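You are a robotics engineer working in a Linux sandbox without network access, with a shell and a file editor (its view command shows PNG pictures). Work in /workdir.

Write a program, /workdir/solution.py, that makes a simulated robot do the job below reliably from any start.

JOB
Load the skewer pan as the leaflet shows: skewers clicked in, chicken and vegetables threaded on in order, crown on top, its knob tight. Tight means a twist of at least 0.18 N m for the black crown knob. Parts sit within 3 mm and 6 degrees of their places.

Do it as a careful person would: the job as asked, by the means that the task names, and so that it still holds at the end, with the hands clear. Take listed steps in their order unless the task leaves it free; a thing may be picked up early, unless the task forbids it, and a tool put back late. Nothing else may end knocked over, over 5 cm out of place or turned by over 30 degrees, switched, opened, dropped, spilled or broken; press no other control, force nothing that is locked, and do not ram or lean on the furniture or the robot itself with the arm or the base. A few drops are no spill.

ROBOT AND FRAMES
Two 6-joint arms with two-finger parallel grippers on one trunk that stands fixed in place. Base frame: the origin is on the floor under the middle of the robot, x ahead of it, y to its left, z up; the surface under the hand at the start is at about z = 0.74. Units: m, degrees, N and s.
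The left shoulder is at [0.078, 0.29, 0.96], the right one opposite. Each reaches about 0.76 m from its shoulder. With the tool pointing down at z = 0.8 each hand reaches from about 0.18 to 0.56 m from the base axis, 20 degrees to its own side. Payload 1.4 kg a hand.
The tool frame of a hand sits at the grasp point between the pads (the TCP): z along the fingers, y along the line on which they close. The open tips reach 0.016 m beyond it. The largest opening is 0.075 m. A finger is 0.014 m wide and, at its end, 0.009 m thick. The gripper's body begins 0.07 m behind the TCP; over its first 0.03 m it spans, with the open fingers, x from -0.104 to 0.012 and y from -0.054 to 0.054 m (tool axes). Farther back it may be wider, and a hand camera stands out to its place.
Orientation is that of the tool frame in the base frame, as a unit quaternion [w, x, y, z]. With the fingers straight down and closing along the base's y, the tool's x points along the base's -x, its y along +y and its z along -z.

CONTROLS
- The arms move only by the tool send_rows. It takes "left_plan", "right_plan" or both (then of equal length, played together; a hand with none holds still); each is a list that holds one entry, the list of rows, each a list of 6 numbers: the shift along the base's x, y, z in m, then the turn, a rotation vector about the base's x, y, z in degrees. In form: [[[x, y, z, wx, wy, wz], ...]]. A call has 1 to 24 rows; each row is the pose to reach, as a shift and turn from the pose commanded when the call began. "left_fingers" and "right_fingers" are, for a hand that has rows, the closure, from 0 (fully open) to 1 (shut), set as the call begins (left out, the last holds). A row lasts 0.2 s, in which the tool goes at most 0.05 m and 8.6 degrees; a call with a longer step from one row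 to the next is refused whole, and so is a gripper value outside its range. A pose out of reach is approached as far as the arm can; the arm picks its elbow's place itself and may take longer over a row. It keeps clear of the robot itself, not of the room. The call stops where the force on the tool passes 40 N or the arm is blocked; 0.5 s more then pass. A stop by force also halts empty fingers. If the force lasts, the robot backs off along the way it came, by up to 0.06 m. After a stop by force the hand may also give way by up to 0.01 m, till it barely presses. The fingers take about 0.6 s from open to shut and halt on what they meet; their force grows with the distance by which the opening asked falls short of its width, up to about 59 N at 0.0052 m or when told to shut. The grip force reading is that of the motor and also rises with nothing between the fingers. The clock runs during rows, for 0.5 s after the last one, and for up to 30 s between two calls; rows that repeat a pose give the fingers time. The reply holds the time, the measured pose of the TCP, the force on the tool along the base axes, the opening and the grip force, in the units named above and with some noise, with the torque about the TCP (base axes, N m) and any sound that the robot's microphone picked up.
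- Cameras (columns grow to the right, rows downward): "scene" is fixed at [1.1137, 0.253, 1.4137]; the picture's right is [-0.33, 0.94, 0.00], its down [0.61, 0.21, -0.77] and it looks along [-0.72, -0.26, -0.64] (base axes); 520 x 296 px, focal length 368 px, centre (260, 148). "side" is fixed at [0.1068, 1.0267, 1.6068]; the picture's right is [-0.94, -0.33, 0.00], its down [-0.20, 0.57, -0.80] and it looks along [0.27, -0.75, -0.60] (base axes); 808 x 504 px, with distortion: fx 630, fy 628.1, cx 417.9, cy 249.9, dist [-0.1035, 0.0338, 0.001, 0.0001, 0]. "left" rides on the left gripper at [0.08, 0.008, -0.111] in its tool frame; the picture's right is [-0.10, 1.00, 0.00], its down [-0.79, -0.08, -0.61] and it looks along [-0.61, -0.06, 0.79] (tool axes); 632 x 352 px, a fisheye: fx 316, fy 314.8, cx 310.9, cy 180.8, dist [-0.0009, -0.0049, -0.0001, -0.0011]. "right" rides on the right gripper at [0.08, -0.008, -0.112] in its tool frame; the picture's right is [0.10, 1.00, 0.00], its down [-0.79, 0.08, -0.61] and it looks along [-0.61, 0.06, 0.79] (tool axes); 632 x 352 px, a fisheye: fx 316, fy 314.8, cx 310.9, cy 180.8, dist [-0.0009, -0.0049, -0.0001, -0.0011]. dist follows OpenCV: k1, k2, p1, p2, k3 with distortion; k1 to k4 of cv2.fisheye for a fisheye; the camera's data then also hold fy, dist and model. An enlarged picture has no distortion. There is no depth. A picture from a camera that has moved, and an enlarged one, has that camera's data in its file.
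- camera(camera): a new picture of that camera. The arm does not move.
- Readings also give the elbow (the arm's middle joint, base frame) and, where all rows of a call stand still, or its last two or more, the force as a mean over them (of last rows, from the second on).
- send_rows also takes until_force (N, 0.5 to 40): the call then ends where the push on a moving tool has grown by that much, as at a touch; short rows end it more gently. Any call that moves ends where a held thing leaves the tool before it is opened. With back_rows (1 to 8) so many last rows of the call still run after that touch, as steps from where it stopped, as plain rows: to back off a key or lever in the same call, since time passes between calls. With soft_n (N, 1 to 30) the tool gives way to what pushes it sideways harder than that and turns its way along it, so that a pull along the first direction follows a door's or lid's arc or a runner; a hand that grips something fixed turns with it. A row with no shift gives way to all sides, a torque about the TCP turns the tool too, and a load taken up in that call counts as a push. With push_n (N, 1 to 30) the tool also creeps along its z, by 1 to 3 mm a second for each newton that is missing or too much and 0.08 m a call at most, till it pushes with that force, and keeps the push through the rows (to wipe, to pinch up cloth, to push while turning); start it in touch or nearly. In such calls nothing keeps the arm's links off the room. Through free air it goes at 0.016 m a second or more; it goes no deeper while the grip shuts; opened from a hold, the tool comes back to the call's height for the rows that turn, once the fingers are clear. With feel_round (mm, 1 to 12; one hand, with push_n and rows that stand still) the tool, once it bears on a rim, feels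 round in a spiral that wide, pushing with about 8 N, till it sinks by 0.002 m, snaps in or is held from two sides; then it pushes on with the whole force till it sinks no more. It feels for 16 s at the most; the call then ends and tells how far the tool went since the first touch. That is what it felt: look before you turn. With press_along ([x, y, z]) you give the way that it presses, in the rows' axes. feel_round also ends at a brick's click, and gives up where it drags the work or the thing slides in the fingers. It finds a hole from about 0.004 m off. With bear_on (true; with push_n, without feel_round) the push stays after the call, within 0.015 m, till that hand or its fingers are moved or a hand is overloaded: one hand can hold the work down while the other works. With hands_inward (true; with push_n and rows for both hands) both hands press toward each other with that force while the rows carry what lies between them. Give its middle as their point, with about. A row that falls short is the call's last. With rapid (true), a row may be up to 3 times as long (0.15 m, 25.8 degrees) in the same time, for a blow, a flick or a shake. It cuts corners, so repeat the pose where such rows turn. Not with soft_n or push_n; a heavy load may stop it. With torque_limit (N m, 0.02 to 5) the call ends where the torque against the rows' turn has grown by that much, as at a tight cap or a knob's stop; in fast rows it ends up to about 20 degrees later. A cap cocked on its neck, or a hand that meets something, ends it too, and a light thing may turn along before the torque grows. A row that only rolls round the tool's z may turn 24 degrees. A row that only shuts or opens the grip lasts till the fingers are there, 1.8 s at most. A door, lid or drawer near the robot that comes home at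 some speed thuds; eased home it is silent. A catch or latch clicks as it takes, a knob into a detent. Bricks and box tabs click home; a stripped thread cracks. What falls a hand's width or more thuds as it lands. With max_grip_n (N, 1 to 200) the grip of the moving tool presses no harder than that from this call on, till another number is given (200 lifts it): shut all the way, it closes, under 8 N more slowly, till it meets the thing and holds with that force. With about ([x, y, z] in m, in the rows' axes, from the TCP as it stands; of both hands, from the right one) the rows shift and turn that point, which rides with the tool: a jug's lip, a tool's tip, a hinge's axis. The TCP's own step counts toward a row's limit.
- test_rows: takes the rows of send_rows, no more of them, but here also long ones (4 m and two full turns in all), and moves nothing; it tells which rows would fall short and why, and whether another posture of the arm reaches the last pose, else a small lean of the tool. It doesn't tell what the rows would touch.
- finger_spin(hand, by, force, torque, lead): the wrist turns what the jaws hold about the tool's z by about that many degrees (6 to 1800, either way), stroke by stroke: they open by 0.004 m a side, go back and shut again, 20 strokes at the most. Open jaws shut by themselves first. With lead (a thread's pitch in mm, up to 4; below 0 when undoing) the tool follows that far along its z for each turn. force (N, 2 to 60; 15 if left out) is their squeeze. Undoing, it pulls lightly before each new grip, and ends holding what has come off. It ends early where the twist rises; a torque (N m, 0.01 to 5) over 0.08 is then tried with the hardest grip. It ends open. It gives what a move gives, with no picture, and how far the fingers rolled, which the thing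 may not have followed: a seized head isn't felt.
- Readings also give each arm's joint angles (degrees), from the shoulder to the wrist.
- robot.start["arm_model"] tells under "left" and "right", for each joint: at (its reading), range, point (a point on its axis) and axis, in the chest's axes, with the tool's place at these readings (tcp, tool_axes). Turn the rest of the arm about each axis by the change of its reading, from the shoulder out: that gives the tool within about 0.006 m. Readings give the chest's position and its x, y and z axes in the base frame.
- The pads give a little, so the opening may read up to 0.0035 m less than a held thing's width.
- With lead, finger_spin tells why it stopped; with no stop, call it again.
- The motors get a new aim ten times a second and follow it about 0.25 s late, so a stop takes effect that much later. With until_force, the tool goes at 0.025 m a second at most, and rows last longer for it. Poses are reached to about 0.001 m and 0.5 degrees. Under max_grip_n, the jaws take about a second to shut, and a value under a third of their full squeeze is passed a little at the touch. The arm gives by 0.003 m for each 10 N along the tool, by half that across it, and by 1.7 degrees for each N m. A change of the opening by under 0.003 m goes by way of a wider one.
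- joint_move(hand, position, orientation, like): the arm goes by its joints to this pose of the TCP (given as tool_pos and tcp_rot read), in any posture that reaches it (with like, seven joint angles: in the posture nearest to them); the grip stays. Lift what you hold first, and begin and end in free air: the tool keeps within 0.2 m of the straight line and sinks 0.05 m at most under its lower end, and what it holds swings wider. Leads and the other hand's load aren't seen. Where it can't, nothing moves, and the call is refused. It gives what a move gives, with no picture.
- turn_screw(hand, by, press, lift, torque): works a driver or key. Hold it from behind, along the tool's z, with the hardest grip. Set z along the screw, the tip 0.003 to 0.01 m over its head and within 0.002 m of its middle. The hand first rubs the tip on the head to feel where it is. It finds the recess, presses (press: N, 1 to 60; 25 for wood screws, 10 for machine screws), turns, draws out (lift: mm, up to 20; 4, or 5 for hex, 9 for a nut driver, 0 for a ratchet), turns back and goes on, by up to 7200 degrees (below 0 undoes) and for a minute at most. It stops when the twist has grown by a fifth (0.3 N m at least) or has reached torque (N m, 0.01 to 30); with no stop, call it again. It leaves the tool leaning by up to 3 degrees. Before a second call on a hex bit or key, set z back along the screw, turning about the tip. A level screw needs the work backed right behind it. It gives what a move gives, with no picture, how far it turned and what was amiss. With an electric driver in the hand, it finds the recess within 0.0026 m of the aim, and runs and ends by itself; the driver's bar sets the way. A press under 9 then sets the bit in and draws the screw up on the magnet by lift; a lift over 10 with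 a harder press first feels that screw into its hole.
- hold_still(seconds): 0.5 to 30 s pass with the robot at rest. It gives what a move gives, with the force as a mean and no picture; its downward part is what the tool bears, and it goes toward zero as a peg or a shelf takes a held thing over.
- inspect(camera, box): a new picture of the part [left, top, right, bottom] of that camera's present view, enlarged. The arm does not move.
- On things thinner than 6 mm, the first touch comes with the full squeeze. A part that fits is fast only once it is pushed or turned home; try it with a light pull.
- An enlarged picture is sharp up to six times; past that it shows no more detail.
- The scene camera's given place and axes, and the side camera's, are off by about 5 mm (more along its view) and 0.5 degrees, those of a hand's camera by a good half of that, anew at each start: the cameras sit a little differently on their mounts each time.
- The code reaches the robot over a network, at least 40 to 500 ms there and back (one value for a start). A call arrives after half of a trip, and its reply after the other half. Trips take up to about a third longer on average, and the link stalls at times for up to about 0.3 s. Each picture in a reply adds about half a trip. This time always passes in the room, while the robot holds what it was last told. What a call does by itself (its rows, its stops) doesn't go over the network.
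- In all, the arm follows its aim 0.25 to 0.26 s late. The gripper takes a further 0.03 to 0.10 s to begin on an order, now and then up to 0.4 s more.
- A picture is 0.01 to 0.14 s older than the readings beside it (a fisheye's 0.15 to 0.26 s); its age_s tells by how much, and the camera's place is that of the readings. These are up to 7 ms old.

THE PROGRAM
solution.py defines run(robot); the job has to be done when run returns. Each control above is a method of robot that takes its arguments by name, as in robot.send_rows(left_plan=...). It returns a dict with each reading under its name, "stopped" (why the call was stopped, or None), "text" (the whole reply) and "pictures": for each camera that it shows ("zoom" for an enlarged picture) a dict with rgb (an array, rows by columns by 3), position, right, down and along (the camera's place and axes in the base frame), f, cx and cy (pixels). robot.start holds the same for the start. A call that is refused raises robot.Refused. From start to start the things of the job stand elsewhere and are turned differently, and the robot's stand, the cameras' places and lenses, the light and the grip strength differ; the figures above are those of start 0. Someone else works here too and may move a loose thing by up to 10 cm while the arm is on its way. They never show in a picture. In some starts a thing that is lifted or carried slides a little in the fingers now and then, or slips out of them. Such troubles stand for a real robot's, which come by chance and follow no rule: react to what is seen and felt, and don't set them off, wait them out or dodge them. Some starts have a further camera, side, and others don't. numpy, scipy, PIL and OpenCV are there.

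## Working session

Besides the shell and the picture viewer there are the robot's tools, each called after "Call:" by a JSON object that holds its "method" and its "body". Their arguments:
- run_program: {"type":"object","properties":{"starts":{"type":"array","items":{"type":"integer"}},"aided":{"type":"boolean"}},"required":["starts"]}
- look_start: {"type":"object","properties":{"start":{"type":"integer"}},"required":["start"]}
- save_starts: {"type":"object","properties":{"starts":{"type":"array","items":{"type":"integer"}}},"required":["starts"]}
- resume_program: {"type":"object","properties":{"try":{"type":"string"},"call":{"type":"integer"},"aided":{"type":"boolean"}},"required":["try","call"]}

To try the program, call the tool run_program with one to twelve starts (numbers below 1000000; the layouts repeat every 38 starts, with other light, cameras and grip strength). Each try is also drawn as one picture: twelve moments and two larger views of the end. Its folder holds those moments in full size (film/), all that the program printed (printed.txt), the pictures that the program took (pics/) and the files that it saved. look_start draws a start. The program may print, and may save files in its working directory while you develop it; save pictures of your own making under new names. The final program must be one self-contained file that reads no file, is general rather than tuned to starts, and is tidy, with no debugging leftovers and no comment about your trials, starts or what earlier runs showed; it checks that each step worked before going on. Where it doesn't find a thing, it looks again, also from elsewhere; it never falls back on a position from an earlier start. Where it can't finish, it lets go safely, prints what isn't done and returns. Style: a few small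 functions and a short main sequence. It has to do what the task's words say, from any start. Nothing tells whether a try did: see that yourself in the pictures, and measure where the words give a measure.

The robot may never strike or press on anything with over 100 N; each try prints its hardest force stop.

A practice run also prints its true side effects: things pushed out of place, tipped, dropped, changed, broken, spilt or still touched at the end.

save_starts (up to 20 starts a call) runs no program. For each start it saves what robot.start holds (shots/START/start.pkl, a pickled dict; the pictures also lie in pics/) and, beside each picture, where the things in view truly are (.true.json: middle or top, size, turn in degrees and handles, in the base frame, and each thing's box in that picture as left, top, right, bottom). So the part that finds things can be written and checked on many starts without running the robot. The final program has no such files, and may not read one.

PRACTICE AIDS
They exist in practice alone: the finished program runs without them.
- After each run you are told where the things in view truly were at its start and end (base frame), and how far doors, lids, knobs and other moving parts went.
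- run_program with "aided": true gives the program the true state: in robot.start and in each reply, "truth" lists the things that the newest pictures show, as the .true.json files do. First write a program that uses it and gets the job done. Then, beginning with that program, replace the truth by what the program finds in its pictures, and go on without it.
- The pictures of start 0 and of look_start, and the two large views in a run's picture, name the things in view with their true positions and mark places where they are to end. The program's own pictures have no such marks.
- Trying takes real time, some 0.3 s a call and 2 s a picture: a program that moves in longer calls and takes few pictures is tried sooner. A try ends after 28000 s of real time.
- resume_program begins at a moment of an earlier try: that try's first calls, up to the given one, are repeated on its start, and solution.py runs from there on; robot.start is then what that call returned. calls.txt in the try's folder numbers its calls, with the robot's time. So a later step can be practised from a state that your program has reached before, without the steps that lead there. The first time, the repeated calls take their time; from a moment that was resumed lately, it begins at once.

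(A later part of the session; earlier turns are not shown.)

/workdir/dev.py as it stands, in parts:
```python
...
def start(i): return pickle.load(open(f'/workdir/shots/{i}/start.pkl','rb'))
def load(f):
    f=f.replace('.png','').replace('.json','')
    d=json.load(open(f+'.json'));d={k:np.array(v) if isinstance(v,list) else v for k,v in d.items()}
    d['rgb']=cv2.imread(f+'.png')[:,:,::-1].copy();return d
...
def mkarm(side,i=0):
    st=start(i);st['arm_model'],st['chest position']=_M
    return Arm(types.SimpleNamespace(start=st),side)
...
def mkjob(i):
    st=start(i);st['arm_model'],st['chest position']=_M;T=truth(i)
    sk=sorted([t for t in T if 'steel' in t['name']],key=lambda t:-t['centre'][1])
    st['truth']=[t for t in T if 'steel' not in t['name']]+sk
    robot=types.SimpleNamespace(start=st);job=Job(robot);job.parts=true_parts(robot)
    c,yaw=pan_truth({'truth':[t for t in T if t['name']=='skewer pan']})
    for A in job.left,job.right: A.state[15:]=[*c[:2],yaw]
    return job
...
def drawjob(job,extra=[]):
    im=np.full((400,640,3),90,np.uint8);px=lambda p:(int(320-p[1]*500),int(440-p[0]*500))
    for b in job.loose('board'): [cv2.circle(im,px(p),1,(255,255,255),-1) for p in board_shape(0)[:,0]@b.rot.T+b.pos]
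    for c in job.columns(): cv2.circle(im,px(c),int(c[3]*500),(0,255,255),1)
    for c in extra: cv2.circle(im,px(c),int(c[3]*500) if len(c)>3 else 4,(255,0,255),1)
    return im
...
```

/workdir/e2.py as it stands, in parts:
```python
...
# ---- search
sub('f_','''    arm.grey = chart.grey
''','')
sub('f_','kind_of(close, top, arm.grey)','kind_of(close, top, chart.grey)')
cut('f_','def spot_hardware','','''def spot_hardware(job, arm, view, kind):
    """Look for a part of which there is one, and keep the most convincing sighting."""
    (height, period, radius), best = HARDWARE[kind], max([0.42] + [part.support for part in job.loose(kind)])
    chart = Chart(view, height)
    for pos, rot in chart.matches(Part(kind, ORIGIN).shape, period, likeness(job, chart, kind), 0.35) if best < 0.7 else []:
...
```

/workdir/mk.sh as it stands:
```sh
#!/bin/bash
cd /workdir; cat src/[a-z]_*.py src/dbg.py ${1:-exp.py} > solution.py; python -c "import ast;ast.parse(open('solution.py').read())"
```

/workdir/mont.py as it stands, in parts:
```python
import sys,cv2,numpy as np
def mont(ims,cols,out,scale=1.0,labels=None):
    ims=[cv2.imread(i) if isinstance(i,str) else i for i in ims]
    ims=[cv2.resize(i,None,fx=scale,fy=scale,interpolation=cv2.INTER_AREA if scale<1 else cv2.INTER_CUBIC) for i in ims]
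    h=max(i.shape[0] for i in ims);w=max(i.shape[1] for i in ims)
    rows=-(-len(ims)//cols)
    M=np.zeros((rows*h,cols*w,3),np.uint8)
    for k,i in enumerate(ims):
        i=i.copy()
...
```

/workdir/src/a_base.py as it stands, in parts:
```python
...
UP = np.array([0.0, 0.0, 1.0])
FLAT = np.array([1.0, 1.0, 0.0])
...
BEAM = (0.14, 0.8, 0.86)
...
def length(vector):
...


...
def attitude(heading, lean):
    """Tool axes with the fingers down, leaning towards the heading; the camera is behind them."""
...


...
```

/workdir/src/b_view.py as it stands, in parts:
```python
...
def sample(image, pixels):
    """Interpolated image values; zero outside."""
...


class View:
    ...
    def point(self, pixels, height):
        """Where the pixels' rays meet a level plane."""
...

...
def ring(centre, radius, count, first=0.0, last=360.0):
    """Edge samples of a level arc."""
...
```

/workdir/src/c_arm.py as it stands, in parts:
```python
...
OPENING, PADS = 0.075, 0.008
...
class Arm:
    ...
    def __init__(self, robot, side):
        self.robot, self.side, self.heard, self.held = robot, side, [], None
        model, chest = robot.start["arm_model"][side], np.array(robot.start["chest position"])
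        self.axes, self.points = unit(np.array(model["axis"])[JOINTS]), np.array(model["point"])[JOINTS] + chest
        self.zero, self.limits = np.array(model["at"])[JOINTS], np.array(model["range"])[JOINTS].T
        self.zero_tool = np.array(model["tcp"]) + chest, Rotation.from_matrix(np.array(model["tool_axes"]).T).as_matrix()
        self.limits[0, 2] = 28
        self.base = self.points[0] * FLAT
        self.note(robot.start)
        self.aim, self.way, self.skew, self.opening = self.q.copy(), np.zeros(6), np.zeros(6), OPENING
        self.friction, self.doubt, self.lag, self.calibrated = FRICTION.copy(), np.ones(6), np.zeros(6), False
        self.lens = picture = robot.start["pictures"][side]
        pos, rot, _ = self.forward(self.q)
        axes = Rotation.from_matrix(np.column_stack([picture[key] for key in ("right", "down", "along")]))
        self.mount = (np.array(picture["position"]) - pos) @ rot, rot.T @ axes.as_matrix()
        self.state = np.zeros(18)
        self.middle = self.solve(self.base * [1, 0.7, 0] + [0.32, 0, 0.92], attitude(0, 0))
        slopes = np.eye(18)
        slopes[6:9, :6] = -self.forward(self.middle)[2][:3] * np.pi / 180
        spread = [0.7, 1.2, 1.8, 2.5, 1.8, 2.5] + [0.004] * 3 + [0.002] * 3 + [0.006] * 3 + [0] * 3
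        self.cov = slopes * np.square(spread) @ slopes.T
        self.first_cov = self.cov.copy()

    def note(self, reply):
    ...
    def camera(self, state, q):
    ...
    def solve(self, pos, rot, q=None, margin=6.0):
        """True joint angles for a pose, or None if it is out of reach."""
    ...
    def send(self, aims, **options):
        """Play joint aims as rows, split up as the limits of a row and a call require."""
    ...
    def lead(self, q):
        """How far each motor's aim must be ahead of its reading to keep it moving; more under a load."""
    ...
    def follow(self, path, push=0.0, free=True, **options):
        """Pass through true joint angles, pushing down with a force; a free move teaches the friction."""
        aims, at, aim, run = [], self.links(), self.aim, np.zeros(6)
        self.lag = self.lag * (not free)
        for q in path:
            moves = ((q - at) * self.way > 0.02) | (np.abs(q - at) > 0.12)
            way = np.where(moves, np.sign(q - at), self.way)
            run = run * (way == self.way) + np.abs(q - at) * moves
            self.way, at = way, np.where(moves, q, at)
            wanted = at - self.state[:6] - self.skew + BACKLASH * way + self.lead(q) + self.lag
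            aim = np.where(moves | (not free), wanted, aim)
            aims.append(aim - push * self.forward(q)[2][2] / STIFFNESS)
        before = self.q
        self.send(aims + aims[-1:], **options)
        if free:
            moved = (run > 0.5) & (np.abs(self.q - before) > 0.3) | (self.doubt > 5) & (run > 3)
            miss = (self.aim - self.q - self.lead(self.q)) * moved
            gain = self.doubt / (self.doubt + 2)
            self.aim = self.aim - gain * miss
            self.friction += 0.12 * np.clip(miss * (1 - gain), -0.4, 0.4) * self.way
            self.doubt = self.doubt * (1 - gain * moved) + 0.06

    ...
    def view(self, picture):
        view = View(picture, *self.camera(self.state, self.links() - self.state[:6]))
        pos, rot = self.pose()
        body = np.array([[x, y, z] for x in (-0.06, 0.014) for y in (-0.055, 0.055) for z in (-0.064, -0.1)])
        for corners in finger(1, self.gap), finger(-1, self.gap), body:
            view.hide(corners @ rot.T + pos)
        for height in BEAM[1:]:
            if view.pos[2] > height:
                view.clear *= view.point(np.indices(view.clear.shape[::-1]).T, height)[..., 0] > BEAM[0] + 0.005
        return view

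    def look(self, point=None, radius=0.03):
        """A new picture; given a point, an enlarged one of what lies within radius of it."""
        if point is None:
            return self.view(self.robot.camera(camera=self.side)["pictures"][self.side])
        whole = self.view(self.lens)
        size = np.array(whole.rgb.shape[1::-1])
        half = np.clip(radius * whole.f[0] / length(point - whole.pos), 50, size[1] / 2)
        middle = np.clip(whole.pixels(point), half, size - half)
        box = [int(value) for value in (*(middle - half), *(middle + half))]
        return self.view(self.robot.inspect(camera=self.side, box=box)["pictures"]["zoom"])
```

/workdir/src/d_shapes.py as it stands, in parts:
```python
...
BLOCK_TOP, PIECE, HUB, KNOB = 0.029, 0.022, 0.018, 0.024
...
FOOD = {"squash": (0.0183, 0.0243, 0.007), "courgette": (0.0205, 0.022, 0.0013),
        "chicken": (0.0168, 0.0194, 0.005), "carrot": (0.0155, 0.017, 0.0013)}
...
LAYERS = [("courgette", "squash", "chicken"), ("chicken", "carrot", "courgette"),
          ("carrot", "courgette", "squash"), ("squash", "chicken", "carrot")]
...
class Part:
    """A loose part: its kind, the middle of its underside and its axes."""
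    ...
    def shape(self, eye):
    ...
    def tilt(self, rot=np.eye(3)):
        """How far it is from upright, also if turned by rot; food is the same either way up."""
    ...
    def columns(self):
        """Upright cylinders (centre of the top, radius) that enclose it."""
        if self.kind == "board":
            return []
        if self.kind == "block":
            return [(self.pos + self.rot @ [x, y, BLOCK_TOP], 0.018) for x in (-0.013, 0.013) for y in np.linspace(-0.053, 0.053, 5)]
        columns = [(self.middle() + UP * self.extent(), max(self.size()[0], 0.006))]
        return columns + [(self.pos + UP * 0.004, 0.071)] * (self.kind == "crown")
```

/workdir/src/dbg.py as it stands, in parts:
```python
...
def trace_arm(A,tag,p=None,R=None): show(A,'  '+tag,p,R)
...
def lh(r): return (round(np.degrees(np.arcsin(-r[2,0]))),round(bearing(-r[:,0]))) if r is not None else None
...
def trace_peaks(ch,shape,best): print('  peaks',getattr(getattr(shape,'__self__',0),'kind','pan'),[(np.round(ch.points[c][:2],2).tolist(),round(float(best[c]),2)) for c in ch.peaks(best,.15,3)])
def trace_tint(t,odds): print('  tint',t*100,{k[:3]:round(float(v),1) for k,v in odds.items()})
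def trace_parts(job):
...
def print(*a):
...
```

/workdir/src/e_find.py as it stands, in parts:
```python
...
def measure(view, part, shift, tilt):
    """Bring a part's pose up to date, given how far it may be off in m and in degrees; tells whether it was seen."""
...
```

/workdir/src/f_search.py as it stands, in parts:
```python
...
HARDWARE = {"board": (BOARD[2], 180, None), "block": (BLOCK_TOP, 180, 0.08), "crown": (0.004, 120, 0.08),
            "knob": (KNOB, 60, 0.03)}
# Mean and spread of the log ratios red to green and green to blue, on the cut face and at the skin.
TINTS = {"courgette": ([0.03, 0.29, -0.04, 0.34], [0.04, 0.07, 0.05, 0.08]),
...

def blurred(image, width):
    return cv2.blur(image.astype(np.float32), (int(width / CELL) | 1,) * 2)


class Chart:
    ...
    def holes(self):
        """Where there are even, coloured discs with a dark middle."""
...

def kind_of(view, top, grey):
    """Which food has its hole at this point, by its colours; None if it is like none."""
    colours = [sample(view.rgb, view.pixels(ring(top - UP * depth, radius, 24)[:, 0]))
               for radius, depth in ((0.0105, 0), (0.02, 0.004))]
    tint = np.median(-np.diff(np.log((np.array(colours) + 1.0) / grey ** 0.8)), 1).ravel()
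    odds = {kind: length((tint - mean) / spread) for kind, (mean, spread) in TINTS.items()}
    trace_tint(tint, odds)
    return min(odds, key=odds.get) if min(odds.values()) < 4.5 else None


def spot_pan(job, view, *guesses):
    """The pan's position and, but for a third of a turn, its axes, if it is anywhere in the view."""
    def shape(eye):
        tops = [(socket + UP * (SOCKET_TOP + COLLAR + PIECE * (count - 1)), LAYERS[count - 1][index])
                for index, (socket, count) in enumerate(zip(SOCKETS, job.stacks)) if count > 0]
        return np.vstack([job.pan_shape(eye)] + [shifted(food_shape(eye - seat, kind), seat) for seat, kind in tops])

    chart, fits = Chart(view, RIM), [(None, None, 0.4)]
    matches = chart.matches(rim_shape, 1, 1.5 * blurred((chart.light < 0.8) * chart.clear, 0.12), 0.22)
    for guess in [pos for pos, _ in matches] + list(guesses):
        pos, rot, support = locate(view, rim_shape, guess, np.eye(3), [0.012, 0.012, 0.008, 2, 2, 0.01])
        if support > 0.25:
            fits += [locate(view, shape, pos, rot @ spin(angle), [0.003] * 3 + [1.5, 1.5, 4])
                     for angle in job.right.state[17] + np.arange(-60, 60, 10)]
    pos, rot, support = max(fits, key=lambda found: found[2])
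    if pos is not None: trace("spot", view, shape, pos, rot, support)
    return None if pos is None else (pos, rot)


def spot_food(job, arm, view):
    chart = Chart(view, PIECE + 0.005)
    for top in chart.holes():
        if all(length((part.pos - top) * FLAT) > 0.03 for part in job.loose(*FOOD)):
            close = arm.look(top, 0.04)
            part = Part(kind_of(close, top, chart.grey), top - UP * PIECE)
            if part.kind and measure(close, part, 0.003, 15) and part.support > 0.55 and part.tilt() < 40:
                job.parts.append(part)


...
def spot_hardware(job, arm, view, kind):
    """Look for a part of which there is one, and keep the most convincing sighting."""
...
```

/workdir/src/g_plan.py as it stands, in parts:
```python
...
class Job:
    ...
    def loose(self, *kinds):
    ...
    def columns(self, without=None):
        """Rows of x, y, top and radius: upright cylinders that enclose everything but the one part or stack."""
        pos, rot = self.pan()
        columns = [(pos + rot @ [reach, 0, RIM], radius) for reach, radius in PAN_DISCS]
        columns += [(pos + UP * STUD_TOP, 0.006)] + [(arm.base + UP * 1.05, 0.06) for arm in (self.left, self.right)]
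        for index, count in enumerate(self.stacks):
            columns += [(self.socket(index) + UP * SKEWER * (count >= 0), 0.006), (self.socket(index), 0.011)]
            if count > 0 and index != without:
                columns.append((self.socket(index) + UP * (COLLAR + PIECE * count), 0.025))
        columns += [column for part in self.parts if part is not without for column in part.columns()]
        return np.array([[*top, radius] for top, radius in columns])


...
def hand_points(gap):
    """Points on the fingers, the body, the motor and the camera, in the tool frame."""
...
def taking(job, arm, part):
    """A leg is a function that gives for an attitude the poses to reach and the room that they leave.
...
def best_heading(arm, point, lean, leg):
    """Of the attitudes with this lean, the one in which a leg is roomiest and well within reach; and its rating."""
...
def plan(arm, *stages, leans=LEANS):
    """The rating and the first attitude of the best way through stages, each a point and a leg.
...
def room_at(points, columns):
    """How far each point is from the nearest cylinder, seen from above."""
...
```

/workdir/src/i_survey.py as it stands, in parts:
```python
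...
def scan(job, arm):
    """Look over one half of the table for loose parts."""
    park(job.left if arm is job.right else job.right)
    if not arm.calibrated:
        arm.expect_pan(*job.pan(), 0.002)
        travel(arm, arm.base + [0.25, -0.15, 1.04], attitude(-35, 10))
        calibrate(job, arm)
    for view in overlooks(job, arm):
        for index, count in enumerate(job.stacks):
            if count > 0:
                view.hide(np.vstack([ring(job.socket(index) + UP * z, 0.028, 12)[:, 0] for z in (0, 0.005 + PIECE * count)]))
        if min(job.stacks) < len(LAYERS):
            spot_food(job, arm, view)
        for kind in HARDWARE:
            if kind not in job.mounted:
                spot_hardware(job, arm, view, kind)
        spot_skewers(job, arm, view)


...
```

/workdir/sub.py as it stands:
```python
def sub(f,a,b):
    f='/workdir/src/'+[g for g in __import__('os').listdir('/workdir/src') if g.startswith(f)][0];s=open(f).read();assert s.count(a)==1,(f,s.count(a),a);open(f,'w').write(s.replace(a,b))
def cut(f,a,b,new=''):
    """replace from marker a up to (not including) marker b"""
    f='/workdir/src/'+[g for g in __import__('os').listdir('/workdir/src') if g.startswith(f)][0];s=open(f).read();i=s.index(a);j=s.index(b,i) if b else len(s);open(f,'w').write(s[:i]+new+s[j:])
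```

```bash
cd /workdir; cp -r src src_040; cat > ed.py <<'EOF'
from sub import *
# colours
cut('f_','# Mean and spread of the log ratios','\n\ndef blurred','''# Radius and depth under its top of the rings on which a piece of food shows its colours.
TINT_RINGS = [(0.007, 0), (0.011, 0), (0.015, 0.002), (0.018, 0.006), (0.021, 0.008)]
''')
cut('f_','def kind_of','def spot_pan','''def kind_of(view, top, grey):
    """Which food has its hole at this point, by its strongest tints; None if it is like none."""
    pixels = view.pixels(np.vstack([ring(top - UP * depth, radius, 24)[:, 0] for radius, depth in TINT_RINGS]))
    pixels = pixels[sample(view.clear, pixels) > 0.5]
    if len(pixels) < 40:
        return None
    red, yellow = np.percentile(-np.diff(np.log((sample(view.rgb, pixels) + 5.0) / grey ** 0.8)), 95, axis=0)
    trace_tint(red, yellow)
    if yellow < 0.24:
        return "chicken" if red > 0.14 else None
    if red < 0.2 and yellow < 0.8:
        return "courgette"
    return "squash" if yellow > 2.8 * red else "carrot"


''')
sub('dbg',"def trace_tint(t,odds): print('  tint',t*100,{k[:3]:round(float(v),1) for k,v in odds.items()})","def trace_tint(*t): print('  tint',np.array(t)*100)")
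sub('f_','''    for top in chart.holes():
        if all(length((part.pos - top) * FLAT) > 0.03 for part in job.loose(*FOOD)):
            close = arm.look(top, 0.04)
            part = Part(kind_of(close, top, chart.grey), top - UP * PIECE)
            if part.kind and measure(close, part, 0.003, 15) and part.support > 0.55 and part.tilt() < 40:
''','''    arm.grey = chart.grey
    for top in chart.holes():
        if room_at(top, columns_of(job.loose("block", *FOOD))) > 0.008:
            close = arm.look(top, 0.04)
            part = Part(kind_of(close, top, arm.grey), top - UP * PIECE)
            if part.kind and measure(close, part, 0.003, 15) and part.support > 0.55 and part.tilt() < 38:
''')
sub('f_','''        for kind in HARDWARE:''','''XX''') if 0 else None
sub('i_','''        if min(job.stacks) < len(LAYERS):
            spot_food(job, arm, view)
        for kind in HARDWARE:
            if kind not in job.mounted:
                spot_hardware(job, arm, view, kind)
''','''        spot_hardware(job, arm, view, "block")
        if min(job.stacks) < len(LAYERS):
            spot_food(job, arm, view)
        for kind in "board", "crown", "knob":
            if kind not in job.mounted:
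                spot_hardware(job, arm, view, kind)
''')
sub('g_','''        columns += [column for part in self.parts if part is not without for column in part.columns()]
        return np.array([[*top, radius] for top, radius in columns])
''','''        return np.vstack([[[*top, radius] for top, radius in columns],
                          columns_of(part for part in self.parts if part is not without)])
''')
sub('d_','''        return columns + [(self.pos + UP * 0.004, 0.071)] * (self.kind == "crown")
''','''        return columns + [(self.pos + UP * 0.004, 0.071)] * (self.kind == "crown")


def columns_of(parts):
    """Rows of x, y, top and radius: upright cylinders that enclose the parts."""
    return np.reshape([[*top, radius] for part in parts for top, radius in part.columns()], (-1, 4))
''')
sub('c_','self.robot, self.side, self.heard, self.held = robot, side, [], None','self.robot, self.side, self.heard, self.held, self.grey = robot, side, [], None, None')
# pictures at rest
cut('c_','    def look(self','','''    def box(self, point, radius):
        """The part of the camera's picture that shows what lies within radius of a point."""
        whole = self.view(self.lens)
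        size = np.array(whole.rgb.shape[1::-1])
        half = np.clip(radius * whole.f[0] / length(point - whole.pos), 50, size[1] / 2)
        middle = np.clip(whole.pixels(point), half, size - half)
        return [int(value) for value in (*(middle - half), *(middle + half))]

    def look(self, point=None, radius=0.03):
        """A new picture with the arm at rest; given a point, an enlarged one of what lies within radius of it."""
        for _ in range(4):
            before = self.q
            if point is None:
                self.note(self.robot.camera(camera=self.side))
            else:
                self.note(self.robot.inspect(camera=self.side, box=self.box(point, radius)))
            picture = self.reply["pictures"][self.side if point is None else "zoom"]
            if np.abs(self.q - before).max() < 0.35:
                self.q = (self.q + before) / 2
                break
            trace_arm(self, "DRIFT %s" % (self.q - before))
            self.note(self.robot.hold_still(seconds=0.5))
        return self.view(picture)
''')
sub('c_','''            miss = (self.aim - self.q - self.lead(self.q)) * moved
''','''            if np.abs((self.aim - self.q - self.lead(self.q)) * moved).max() > 2:
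                trace_arm(self, "LATE %s" % ((self.aim - self.q - self.lead(self.q)) * moved))
                self.send([self.aim] * 4)
            miss = (self.aim - self.q - self.lead(self.q)) * moved
''')
sub('c_','> BEAM[0] + 0.005','> BEAM[0] + 0.027')
EOF
python ed.py; ./mk.sh; grep -n "camera\|inspect" runs/040_start32/calls.txt | head -3; python - <<'EOF'
import pickle
d=pickle.load(open('/workdir/shots/20/start.pkl','rb'));print(d.keys())
EOF
python mont.py pics/m.png 3 1.2 shots/{15,20,21,24,25,2}/pics/000_scene.png; ls shots/20/pics
```

```text
4:4 10.9 s camera
6:6 14.4 s camera
8:8 20.0 s camera
dict_keys(['stopped', 'text', 'clock', 'left_tool_pos', 'left_tcp_rot', 'left_wrist_force', 'left_torque', 'left_finger_gap', 'left_finger_force', 'left_joint angles', 'left_elbow', 'right_tool_pos', 'right_tcp_rot', 'right_wrist_force', 'right_torque', 'right_finger_gap', 'right_finger_force', 'right_joint angles', 'right_elbow', 'chest position', 'chest axes', 'pictures'])
000_left.json
000_left.png
000_left.true.json
000_right.json
000_right.png
000_right.true.json
000_scene.json
000_scene.png
000_scene.true.json
000_side.json
000_side.png
000_side.true.json
```

View /workdir/pics/m.png

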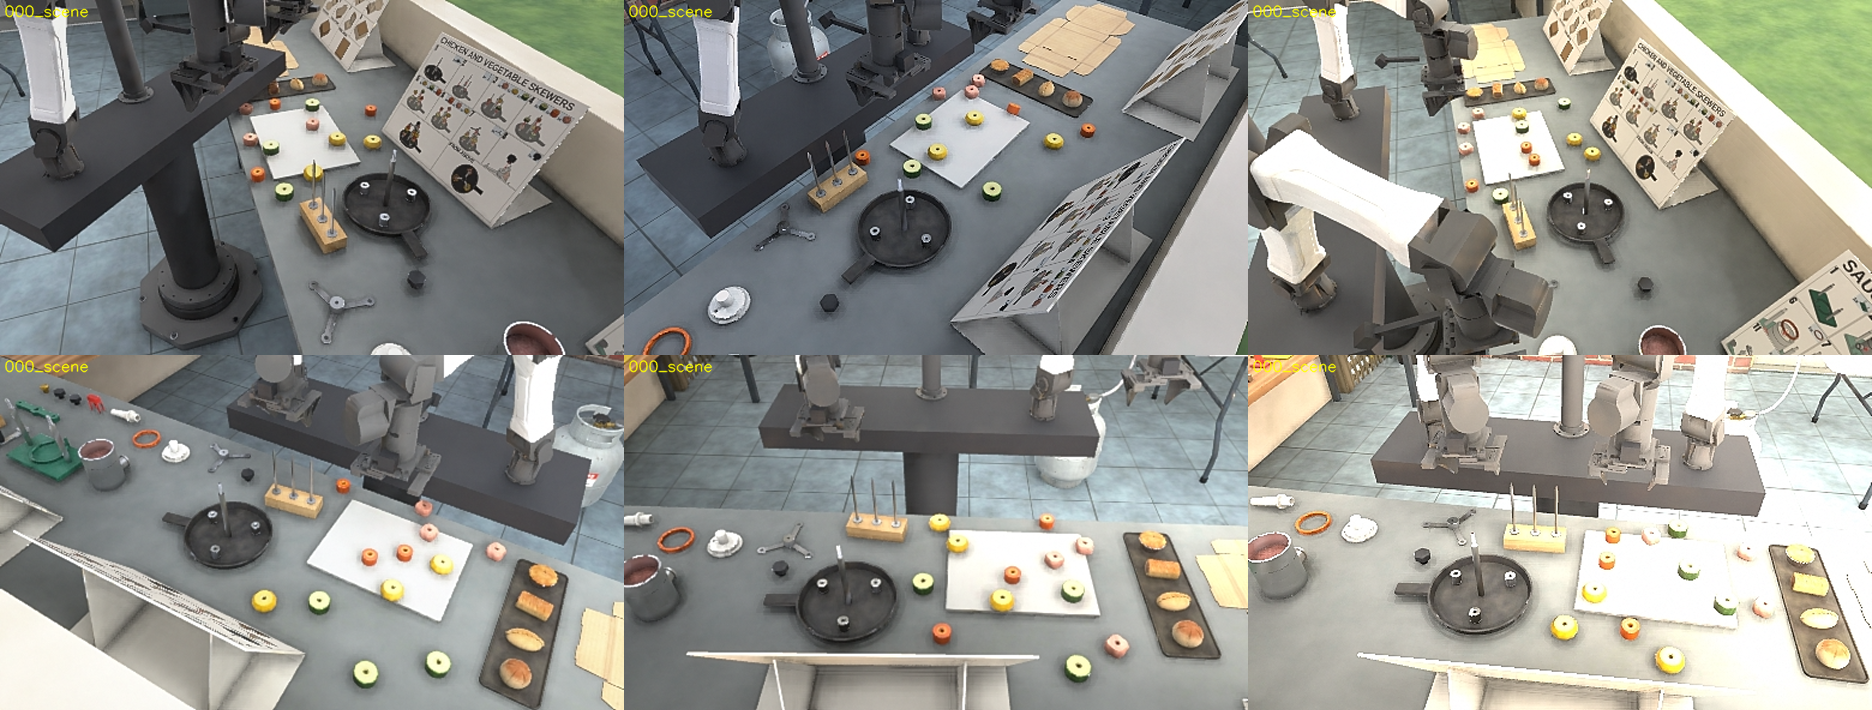

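```bash
cd /workdir; cat > t_hard.py <<'EOF'
from dev import *
import time
for i in range(38):
    try: job=mkjob(i)
    except Exception as e: print(i,e);continue
    job.parts=[p for p in job.parts if p.kind!='skewer'];job.stacks=[0,0,0]
    out=[]
    for p in job.loose(*FOOD):
        rl,rr=[length((p.pos-A.base)*FLAT) for A in (job.left,job.right)]
        if min(rl,rr)>.6 or p.pos[0]<.23:
            r=[plan(A,(p.pos,taking(job,A,p))) for A in (job.left,job.right)]
            if max(r[0][0],r[1][0])<.006: out.append('%s %s rl %.3f rr %.3f L %.1f %s R %.1f %s'%(p.kind,np.round(p.pos*1000).astype(int),rl,rr,r[0][0]*1000,lh(r[0][1]),r[1][0]*1000,lh(r[1][1])))
    print(i,*out,sep='\n    ' if out else ' ',flush=True)
EOF
python t_hard.py | grep -B1 "^  " | grep -v "^--"
```

```text
2
    courgette [175 269 740] rl 0.119 rr 0.581 L 0.5 None R 0.5 None
4
    squash [179 -37 740] rl 0.357 rr 0.289 L 4.4 (-30, 0) R 4.4 (-30, 0)
    chicken [187 350 740] rl 0.137 rr 0.663 L 5.6 (-20, 0) R 0.5 None
7
    carrot [633 -10 740] rl 0.652 rr 0.643 L 5.9 (45, -15) R 5.2 (40, 30)
9
    courgette [664  16 740] rl 0.668 rr 0.682 L 3.0 (45, -30) R 0.5 None
    chicken [716 173 740] rl 0.668 rr 0.809 L 3.2 (45, -15) R 0.5 None
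10
    chicken [711 155 740] rl 0.667 rr 0.795 L 3.8 (45, -15) R 0.5 None
11
    carrot [228 224 740] rl 0.185 rr 0.551 L 6.0 (-10, 60) R 4.4 (40, 105)
15
    chicken [140 224 740] rl 0.110 rr 0.530 L 0.5 None R 0.5 None
    carrot [203 288 740] rl 0.144 rr 0.606 L 5.5 (-20, -30) R 0.5 None
18
    carrot [667  38 740] rl 0.661 rr 0.695 L 5.7 (45, -30) R 0.5 None
20
    chicken [173 255 740] rl 0.122 rr 0.567 L 0.5 None R 0.5 None
    carrot [194 -61 740] rl 0.385 rr 0.274 L 0.5 None R 0.5 None
21
    squash [735  54 740] rl 0.719 rr 0.763 L 0.5 None R 0.5 None
    courgette [727 329 740] rl 0.668 rr 0.917 L 0.5 None R 0.5 None
    squash [704 133 740] rl 0.666 rr 0.776 L 4.0 (45, -15) R 0.5 None
24
    chicken [154 129 740] rl 0.195 rr 0.440 L 0.5 None R 0.5 None
    carrot [179 -75 740] rl 0.393 rr 0.255 L 2.8 (-20, 0) R 2.8 (-20, 0)
25
    courgette [760 300 740] rl 0.700 rr 0.922 L 0.5 None R 0.5 None
    carrot [698  60 740] rl 0.682 rr 0.733 L 0.5 None R 0.5 None
31
    carrot [694  91 740] rl 0.668 rr 0.745 L 3.5 (45, -15) R 0.5 None
```

```bash
cd /workdir; cat > t_hard2.py <<'EOF'
from dev import *
import dev
ims=[]
for i,c in (2,(175,269)),(15,(140,224)),(20,(173,255)),(20,(194,-61)),(24,(154,129)),(24,(179,-75)),(4,(179,-37)):
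    job=mkjob(i);job.parts=[p for p in job.parts if p.kind!='skewer'];job.stacks=[0,0,0]
    p=min(job.loose(*FOOD),key=lambda p:length(p.pos[:2]*1000-c))
    ims.append(drawjob(job,[p.pos]))
    job.parts=[o for o in job.parts if o is p or o.kind not in FOOD]
    for extra in .024,.016:
      dev.opening_for=lambda part:min(2*part.size()[0]+extra,OPENING)
      for A in job.left,job.right:
        r=[(l,best_heading(A,p.pos,l,taking(job,A,p))) for l in (10,0,-10,-15,-20,-25,-30,-35,-40)]
        print(i,c,extra,A.side,[('%.1f'%(x[0]*1000),lh(x[1])) for l,x in r if x[1] is not None])
cv2.imwrite('pics/m.png',np.vstack([np.hstack(ims[1:3]),np.hstack(ims[3:5])]))
EOF
python t_hard2.py
```

```text
2 (175, 269) 0.024 left [('0.4', (-20, -15)), ('7.5', (-25, 0)), ('5.4', (-30, 0))]
2 (175, 269) 0.024 right []
2 (175, 269) 0.016 left [('0.4', (-20, -15)), ('7.5', (-25, 0)), ('5.4', (-30, 0))]
2 (175, 269) 0.016 right []
15 (140, 224) 0.024 left []
15 (140, 224) 0.024 right []
15 (140, 224) 0.016 left []
15 (140, 224) 0.016 right []
20 (173, 255) 0.024 left [('6.6', (-25, 0)), ('5.3', (-30, 0))]
20 (173, 255) 0.024 right []
20 (173, 255) 0.016 left [('6.6', (-25, 0)), ('5.3', (-30, 0))]
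20 (173, 255) 0.016 right []
20 (194, -61) 0.024 left []
20 (194, -61) 0.024 right []
20 (194, -61) 0.016 left []
20 (194, -61) 0.016 right []
24 (154, 129) 0.024 left [('0.4', (-30, 0))]
24 (154, 129) 0.024 right []
24 (154, 129) 0.016 left [('0.4', (-30, 0))]
24 (154, 129) 0.016 right []
24 (179, -75) 0.024 left [('0.5', (-10, 0)), ('1.6', (-15, 0)), ('2.8', (-20, 0))]
24 (179, -75) 0.024 right [('0.6', (-10, 0)), ('1.6', (-15, 0)), ('2.8', (-20, 0))]
24 (179, -75) 0.016 left [('0.5', (-10, 0)), ('1.6', (-15, 0)), ('2.8', (-20, 0))]
24 (179, -75) 0.016 right [('0.6', (-10, 0)), ('1.6', (-15, 0)), ('2.8', (-20, 0))]
4 (179, -37) 0.024 left [('0.5', (-10, 0)), ('1.6', (-15, 0)), ('3.2', (-20, 0)), ('5.3', (-25, 0)), ('4.8', (-30, 0))]
4 (179, -37) 0.024 right [('0.6', (-10, 0)), ('1.6', (-15, 0)), ('3.2', (-20, 0)), ('5.3', (-25, 0)), ('4.8', (-30, 0))]
4 (179, -37) 0.016 left [('0.5', (-10, 0)), ('1.6', (-15, 0)), ('3.2', (-20, 0)), ('7.6', (-25, 0)), ('4.8', (-30, 0))]
4 (179, -37) 0.016 right [('0.6', (-10, 0)), ('1.6', (-15, 0)), ('3.2', (-20, 0)), ('7.7', (-25, 0)), ('4.8', (-30, 0))]
```

View /workdir/pics/m.png

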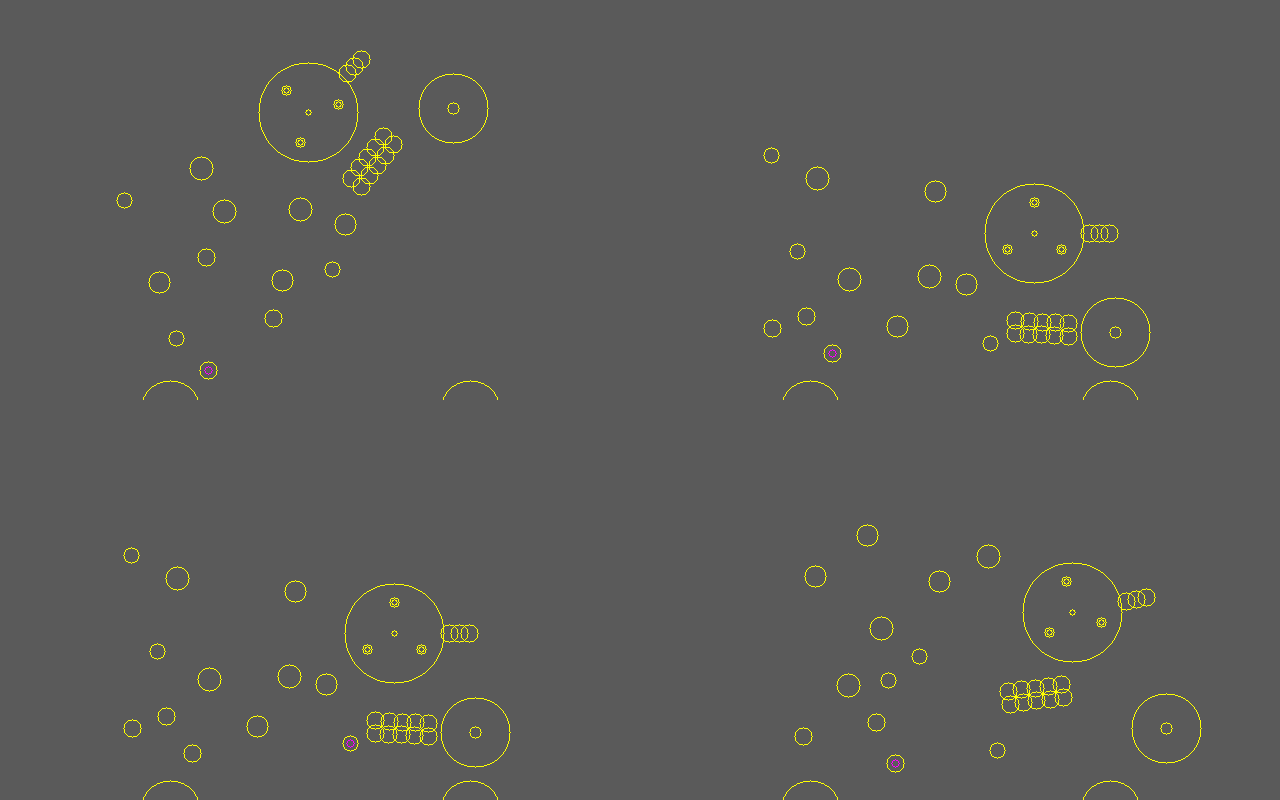

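```bash
cd /workdir; grep -h REACH runs/0[34]*/log.txt | cut -c1-150 | head -20; python - <<'EOF'
from dev import *
A=mkarm('left');print(A.limits,A.base)
A.limits[0,2]=0
for j4 in 34,28,24,20:
  for l,z in (45,.7567),(50,.764),(53,.768),(56,.775):
    r=max(r for r in np.arange(.6,.75,.001) if (q:=A.solve(A.base+[r,0,z],attitude(0,l),A.middle)) is not None and q[2]>=j4)
    P=hand_points(.06)@attitude(0,l).T
    print(j4,l,'%.3f'%r,A.solve(A.base+[r,0,z],attitude(0,l),A.middle),'low %.4f'%(P[hand_points(.06)[:,2]<-.03,2].min()+z))
EOF
```

```text
  REACH [132.7 132.7 132.7 132.7 132.7 132.7 132.7 132.7] t 802.5 p [174.2 275.8 795.8] F [2.9, -2.7, -3.3] gap 0.0679 ["left hand out of reach, appro
  REACH [133.2 133.2 133.3 133.3 133.3 133.3 133.3 133.3] t 807.6 p [185.1 272.7 794.6] F [4.9, 0.3, -4.4] gap 0.0679 ["left hand out of reach, approa
  REACH [133.3 133.4 133.4 133.4 133.4 133.4 133.4 131.7 131.6 131.5 131.5] t 812.7 p [180.2 273.7 795.7] F [4.3, -0.3, -3.1] gap 0.0679 ["left hand o
  REACH [130.8 130.1 129.0 127.3 125.3 122.8 120.0 118.0 117.0 116.7 116.7] t 814.5 p [180.8 273.6 794.9] F [3.2, -1.0, -1.7] gap 0.0679 ["left hand o
  REACH [127.3 132.1 134.5 135.2 135.2] t 954.7 p [184.4 277.1 802.7] F [4.0, 1.9, -2.4] gap 0.0679 ["left hand out of reach, approached as far as the
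  REACH [135.4 135.4 135.5 135.5 135.5 135.5 135.5 135.5] t 955.7 p [185.0 277.3 802.2] F [4.5, 1.4, -2.4] gap 0.0679 ["left hand out of reach, approa
  REACH [136.3 136.3 136.3 136.3 136.3 136.3 136.3 136.3] t 957.2 p [185.0 277.3 802.2] F [4.1, 1.5, -2.8] gap 0.0679 ["left hand out of reach, approa
  REACH [136.3 136.3 136.3 136.3 136.3 136.3 136.3 136.3] t 959.9 p [187.9 277.6 813.8] F [-1.5, 1.3, 3.0] gap 0.0679 ["left hand out of reach, approa
  REACH [132.6 129.1 128.0 126.4 124.4 122.0 119.2 117.3 116.3 116.0 116.0] t 970.5 p [220.9 277.3 947.6] F [-0.4, 2.2, -3.5] gap 0.0679 ['left hand o
  REACH [134.6 138.1 139.8 140.4 140.4] t 1108.4 p [175.3 272.7 803.5] F [5.4, -1.5, -2.9] gap 0.0679 ["left hand out of reach, approached as far as t
  REACH [137.4 137.4 137.5 137.6 137.6 137.7 137.7 137.7] t 1109.0 p [171.0 260.4 803.7] F [4.7, -2.6, -3.3] gap 0.0633 ["left hand out of reach, appr
  REACH [135.8 134.0 132.6 130.7 128.3 125.5 122.4 120.2 119.2 118.8 118.8] t 1111.2 p [170.7 260.5 802.8] F [4.1, -2.9, -2.6] gap 0.0633 ["left hand 
  REACH [134.3 138.8 141.1 141.9 141.9] t 1258.9 p [186.2 264.0 813.9] F [4.4, 1.0, -2.6] gap 0.0633 ["left hand out of reach, approached as far as th
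  REACH [142.2 142.2 142.3 142.4 142.5 142.5 142.5 142.5] t 1260.0 p [188.7 262.9 812.9] F [4.5, 1.1, -2.4] gap 0.0633 ["left hand out of reach, appro
  REACH [143.2 143.2 143.3 143.4 143.5 143.5 143.5 143.5] t 1262.1 p [186.4 263.2 812.7] F [5.4, 0.4, -2.8] gap 0.0633 ["left hand out of reach, appro
  REACH [143.4 143.4 143.5 143.5 143.6 143.6 143.6 143.6] t 1264.6 p [188.5 258.3 826.1] F [0.4, -0.3, -3.9] gap 0.0633 ["left hand out of reach, appr
  REACH [141.0 138.4 139.0 139.5 140.0 140.4 140.9 141.3 141.7 142.1 142.5 142.8 143.1 143.4 143.7 143.7] t 1269.4 p [193.3 258.6 828.5] F [0.8, 0.3, 
  REACH [140.9 138.1 135.4 132.6 130.6 128.1 125.3 122.0 119.8 118.7 118.4 118.4] t 1277.8 p [231.2 260.3 971.0] F [1.5, 0.0, -4.3] gap 0.0633 ['left 
  REACH [137.2 141.2 143.2 143.9 143.9] t 1416.9 p [180.5 251.0 816.9] F [5.2, -3.5, -2.4] gap 0.0633 ["left hand out of reach, approached as far as t
  REACH [144.6 144.6 144.8 145.0 145.1 145.3 145.4 145.4] t 1418.0 p [182.5 251.4 816.7] F [5.0, -3.4, -2.3] gap 0.0633 ["left hand out of reach, appr
[[-148.00  -88.00   28.00  -88.00    2.00 -118.00]
 [ 173.00  118.00  175.00   88.00  178.00  118.00]] [0.06 0.30 0.00]
34 45 0.667 [ 0.00 80.42 34.05 20.53 90.00  0.00] low 0.7581
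34 50 0.683 [ 0.00 80.49 35.20 14.31 90.00  0.00] low 0.7525
34 53 0.693 [ 0.00 81.25 34.65 11.10 90.00  0.00] low 0.7487
34 56 0.702 [ 0.00 81.39 34.81  7.80 90.00  0.00] low 0.7481
28 45 0.671 [ 0.00 83.29 28.17 23.54 90.00  0.00] low 0.7581
28 50 0.688 [ 0.00 83.96 28.06 17.97 90.00  0.00] low 0.7525
28 53 0.697 [ 0.00 84.00 29.01 13.99 90.00  0.00] low 0.7487
28 56 0.706 [ 0.00 84.10 29.24 10.66 90.00  0.00] low 0.7481
24 45 0.673 [ 0.00 85.29 24.07 25.64 90.00  0.00] low 0.7581
24 50 0.689 [ 0.00 84.89 26.17 18.94 90.00  0.00] low 0.7525
24 53 0.699 [ 0.00 85.83 25.25 15.92 90.00  0.00] low 0.7487
24 56 0.708 [ 0.00 85.95 25.44 12.61 90.00  0.00] low 0.7481
20 45 0.674 [ 0.00 86.64 21.30 27.05 90.00  0.00] low 0.7581
20 50 0.691 [ 0.00 87.45 20.92 21.63 90.00  0.00] low 0.7525
20 53 0.700 [ 0.00 87.10 22.64 17.26 90.00  0.00] low 0.7487
20 56 0.709 [ 0.00 87.13 23.01 13.86 90.00  0.00] low 0.7481
```

```bash
cd /workdir; grep -h TROUB runs/029*/log.txt runs/033*/log.txt | cut -c26-110 | sed 's/[0-9]\+/N/g' | sort | uniq -c | sort -rn; grep -l "has not come\|not seen in the fingers\|left the\|leaves" runs/0[234]*/log.txt; grep -h SOUND runs/0[234]*/log.txt | sed 's/[0-9.-]\+/N/g' | cut -c1-130 | sort | uniq -c | sort -rn | head -30
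```

```text
     15  the right arm does not reach [ N.N -N.N  N.N]
     15  no skewer is found within reach
     10  the right arm does not reach [N.N N.N N.N]
      8  no knob is found within reach
      5  the skewer cannot be brought to its socket
      5  the right arm was stopped: stopped in row N (right hand): the held thing left the to
      5  the pan is out of reach
      5  the fingers have missed the squash
      5  no courgette is found within reach
      4  the chicken is not where it was
      4  the carrot is not where it was
      4  no chicken is found within reach
      3  the fingers do not get round the chicken
      2  the right hand has lost sight of the pan
      2  the left hand has lost sight of the pan
      2  the fingers do not get round the courgette
      2  the chicken is not seen in its place
      2  the chicken does not go on
      1  the squash is not seen in its place
      1  the skewer is not seen in the fingers
      1  the right arm was stopped: stopped in row N (right hand): the held thing left the t
      1  the right arm was stopped: stopped in row N (right hand): the force on the tool pass
      1  the pan is not where it was
      1  the pan is not found
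      1  the pan is lost from sight
      1  the left arm was stopped: stopped in row N (left hand): the held thing left the tool
      1  the fingers have missed the courgette
      1  the fingers have missed the chicken
      1  the courgette is not where it was
      1  the courgette does not go on
      1  the chicken is not seen in the fingers
      1  the carrot is not seen in its place
runs/026_start0/log.txt
runs/027_start0/log.txt
runs/027_start2/log.txt
runs/028_start5/log.txt
runs/028_start9/log.txt
runs/029_start1/log.txt
runs/029_start3/log.txt
runs/029_start4/log.txt
runs/029_start6/log.txt
runs/029_start9/log.txt
runs/033_start19/log.txt
runs/039_start9/log.txt
runs/040_start17/log.txt
     99    SOUND N ['heard: snap']
     98    SOUND N ['stops so far: N, the hardest at N N']
     74    SOUND N ['right hand out of reach, approached as far as the arm can: row N (row N: joint N at its end (N is at the shoulder); s
     28    SOUND N ["left hand out of reach, approached as far as the arm can: row N (row N: the arm would meet the robot's body; short by
     27    SOUND N ['left hand out of reach, approached as far as the arm can: row N (row N: joint N at its end (N is at the shoulder); sh
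     24    SOUND N ["right hand out of reach, approached as far as the arm can: row N (row N: the arm would meet the robot's body; short b
     10    SOUND N ['stopped in row N (right hand): the held thing left the tool; the commanded pose is now the measured one']
      8    SOUND N ['stopped in row N (right hand): the torque grew by the amount asked; the commanded pose is now the measured one']
      5    SOUND N ['fingers rolled: N', 'strokes: N']
      2    SOUND N ['stopped in row N (right hand): the arm was blocked; the commanded pose is now the measured one']
      2    SOUND N ['heard: thud']
      2    SOUND N ["right hand out of reach, approached as far as the arm can: row N (row N: the arm can't take that pose from this postu
      1    SOUND N ['stops so far: N, the hardest at N N', 'stopped in row N (right hand): the force on the tool passed its limit at N N (
      1    SOUND N ['stopped in row N (right hand): the force on the tool passed its limit at N N (the readings are from after the stop); 
      1    SOUND N ['stopped in row N (left hand): the held thing left the tool; the commanded pose is now the measured one']
      1    SOUND N ['left hand out of reach, approached as far as the arm can: row N (row N: the arm would meet the other arm; short by N 
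      1    SOUND N ['heard: thud, thud', 'stopped in row N (right hand): the held thing left the tool; the commanded pose is now the measu
      1    SOUND N ['heard: thud', 'stopped in row N (right hand): the held thing left the tool; the commanded pose is now the measured on
      1    SOUND N ['heard: thud', 'stopped in row N (right hand): the arm was blocked; the commanded pose is now the measured one']
      1    SOUND N ['heard: thud', 'stopped in row N (left hand): the held thing left the tool; the commanded pose is now the measured one
      1    SOUND N ['heard: pop']
```

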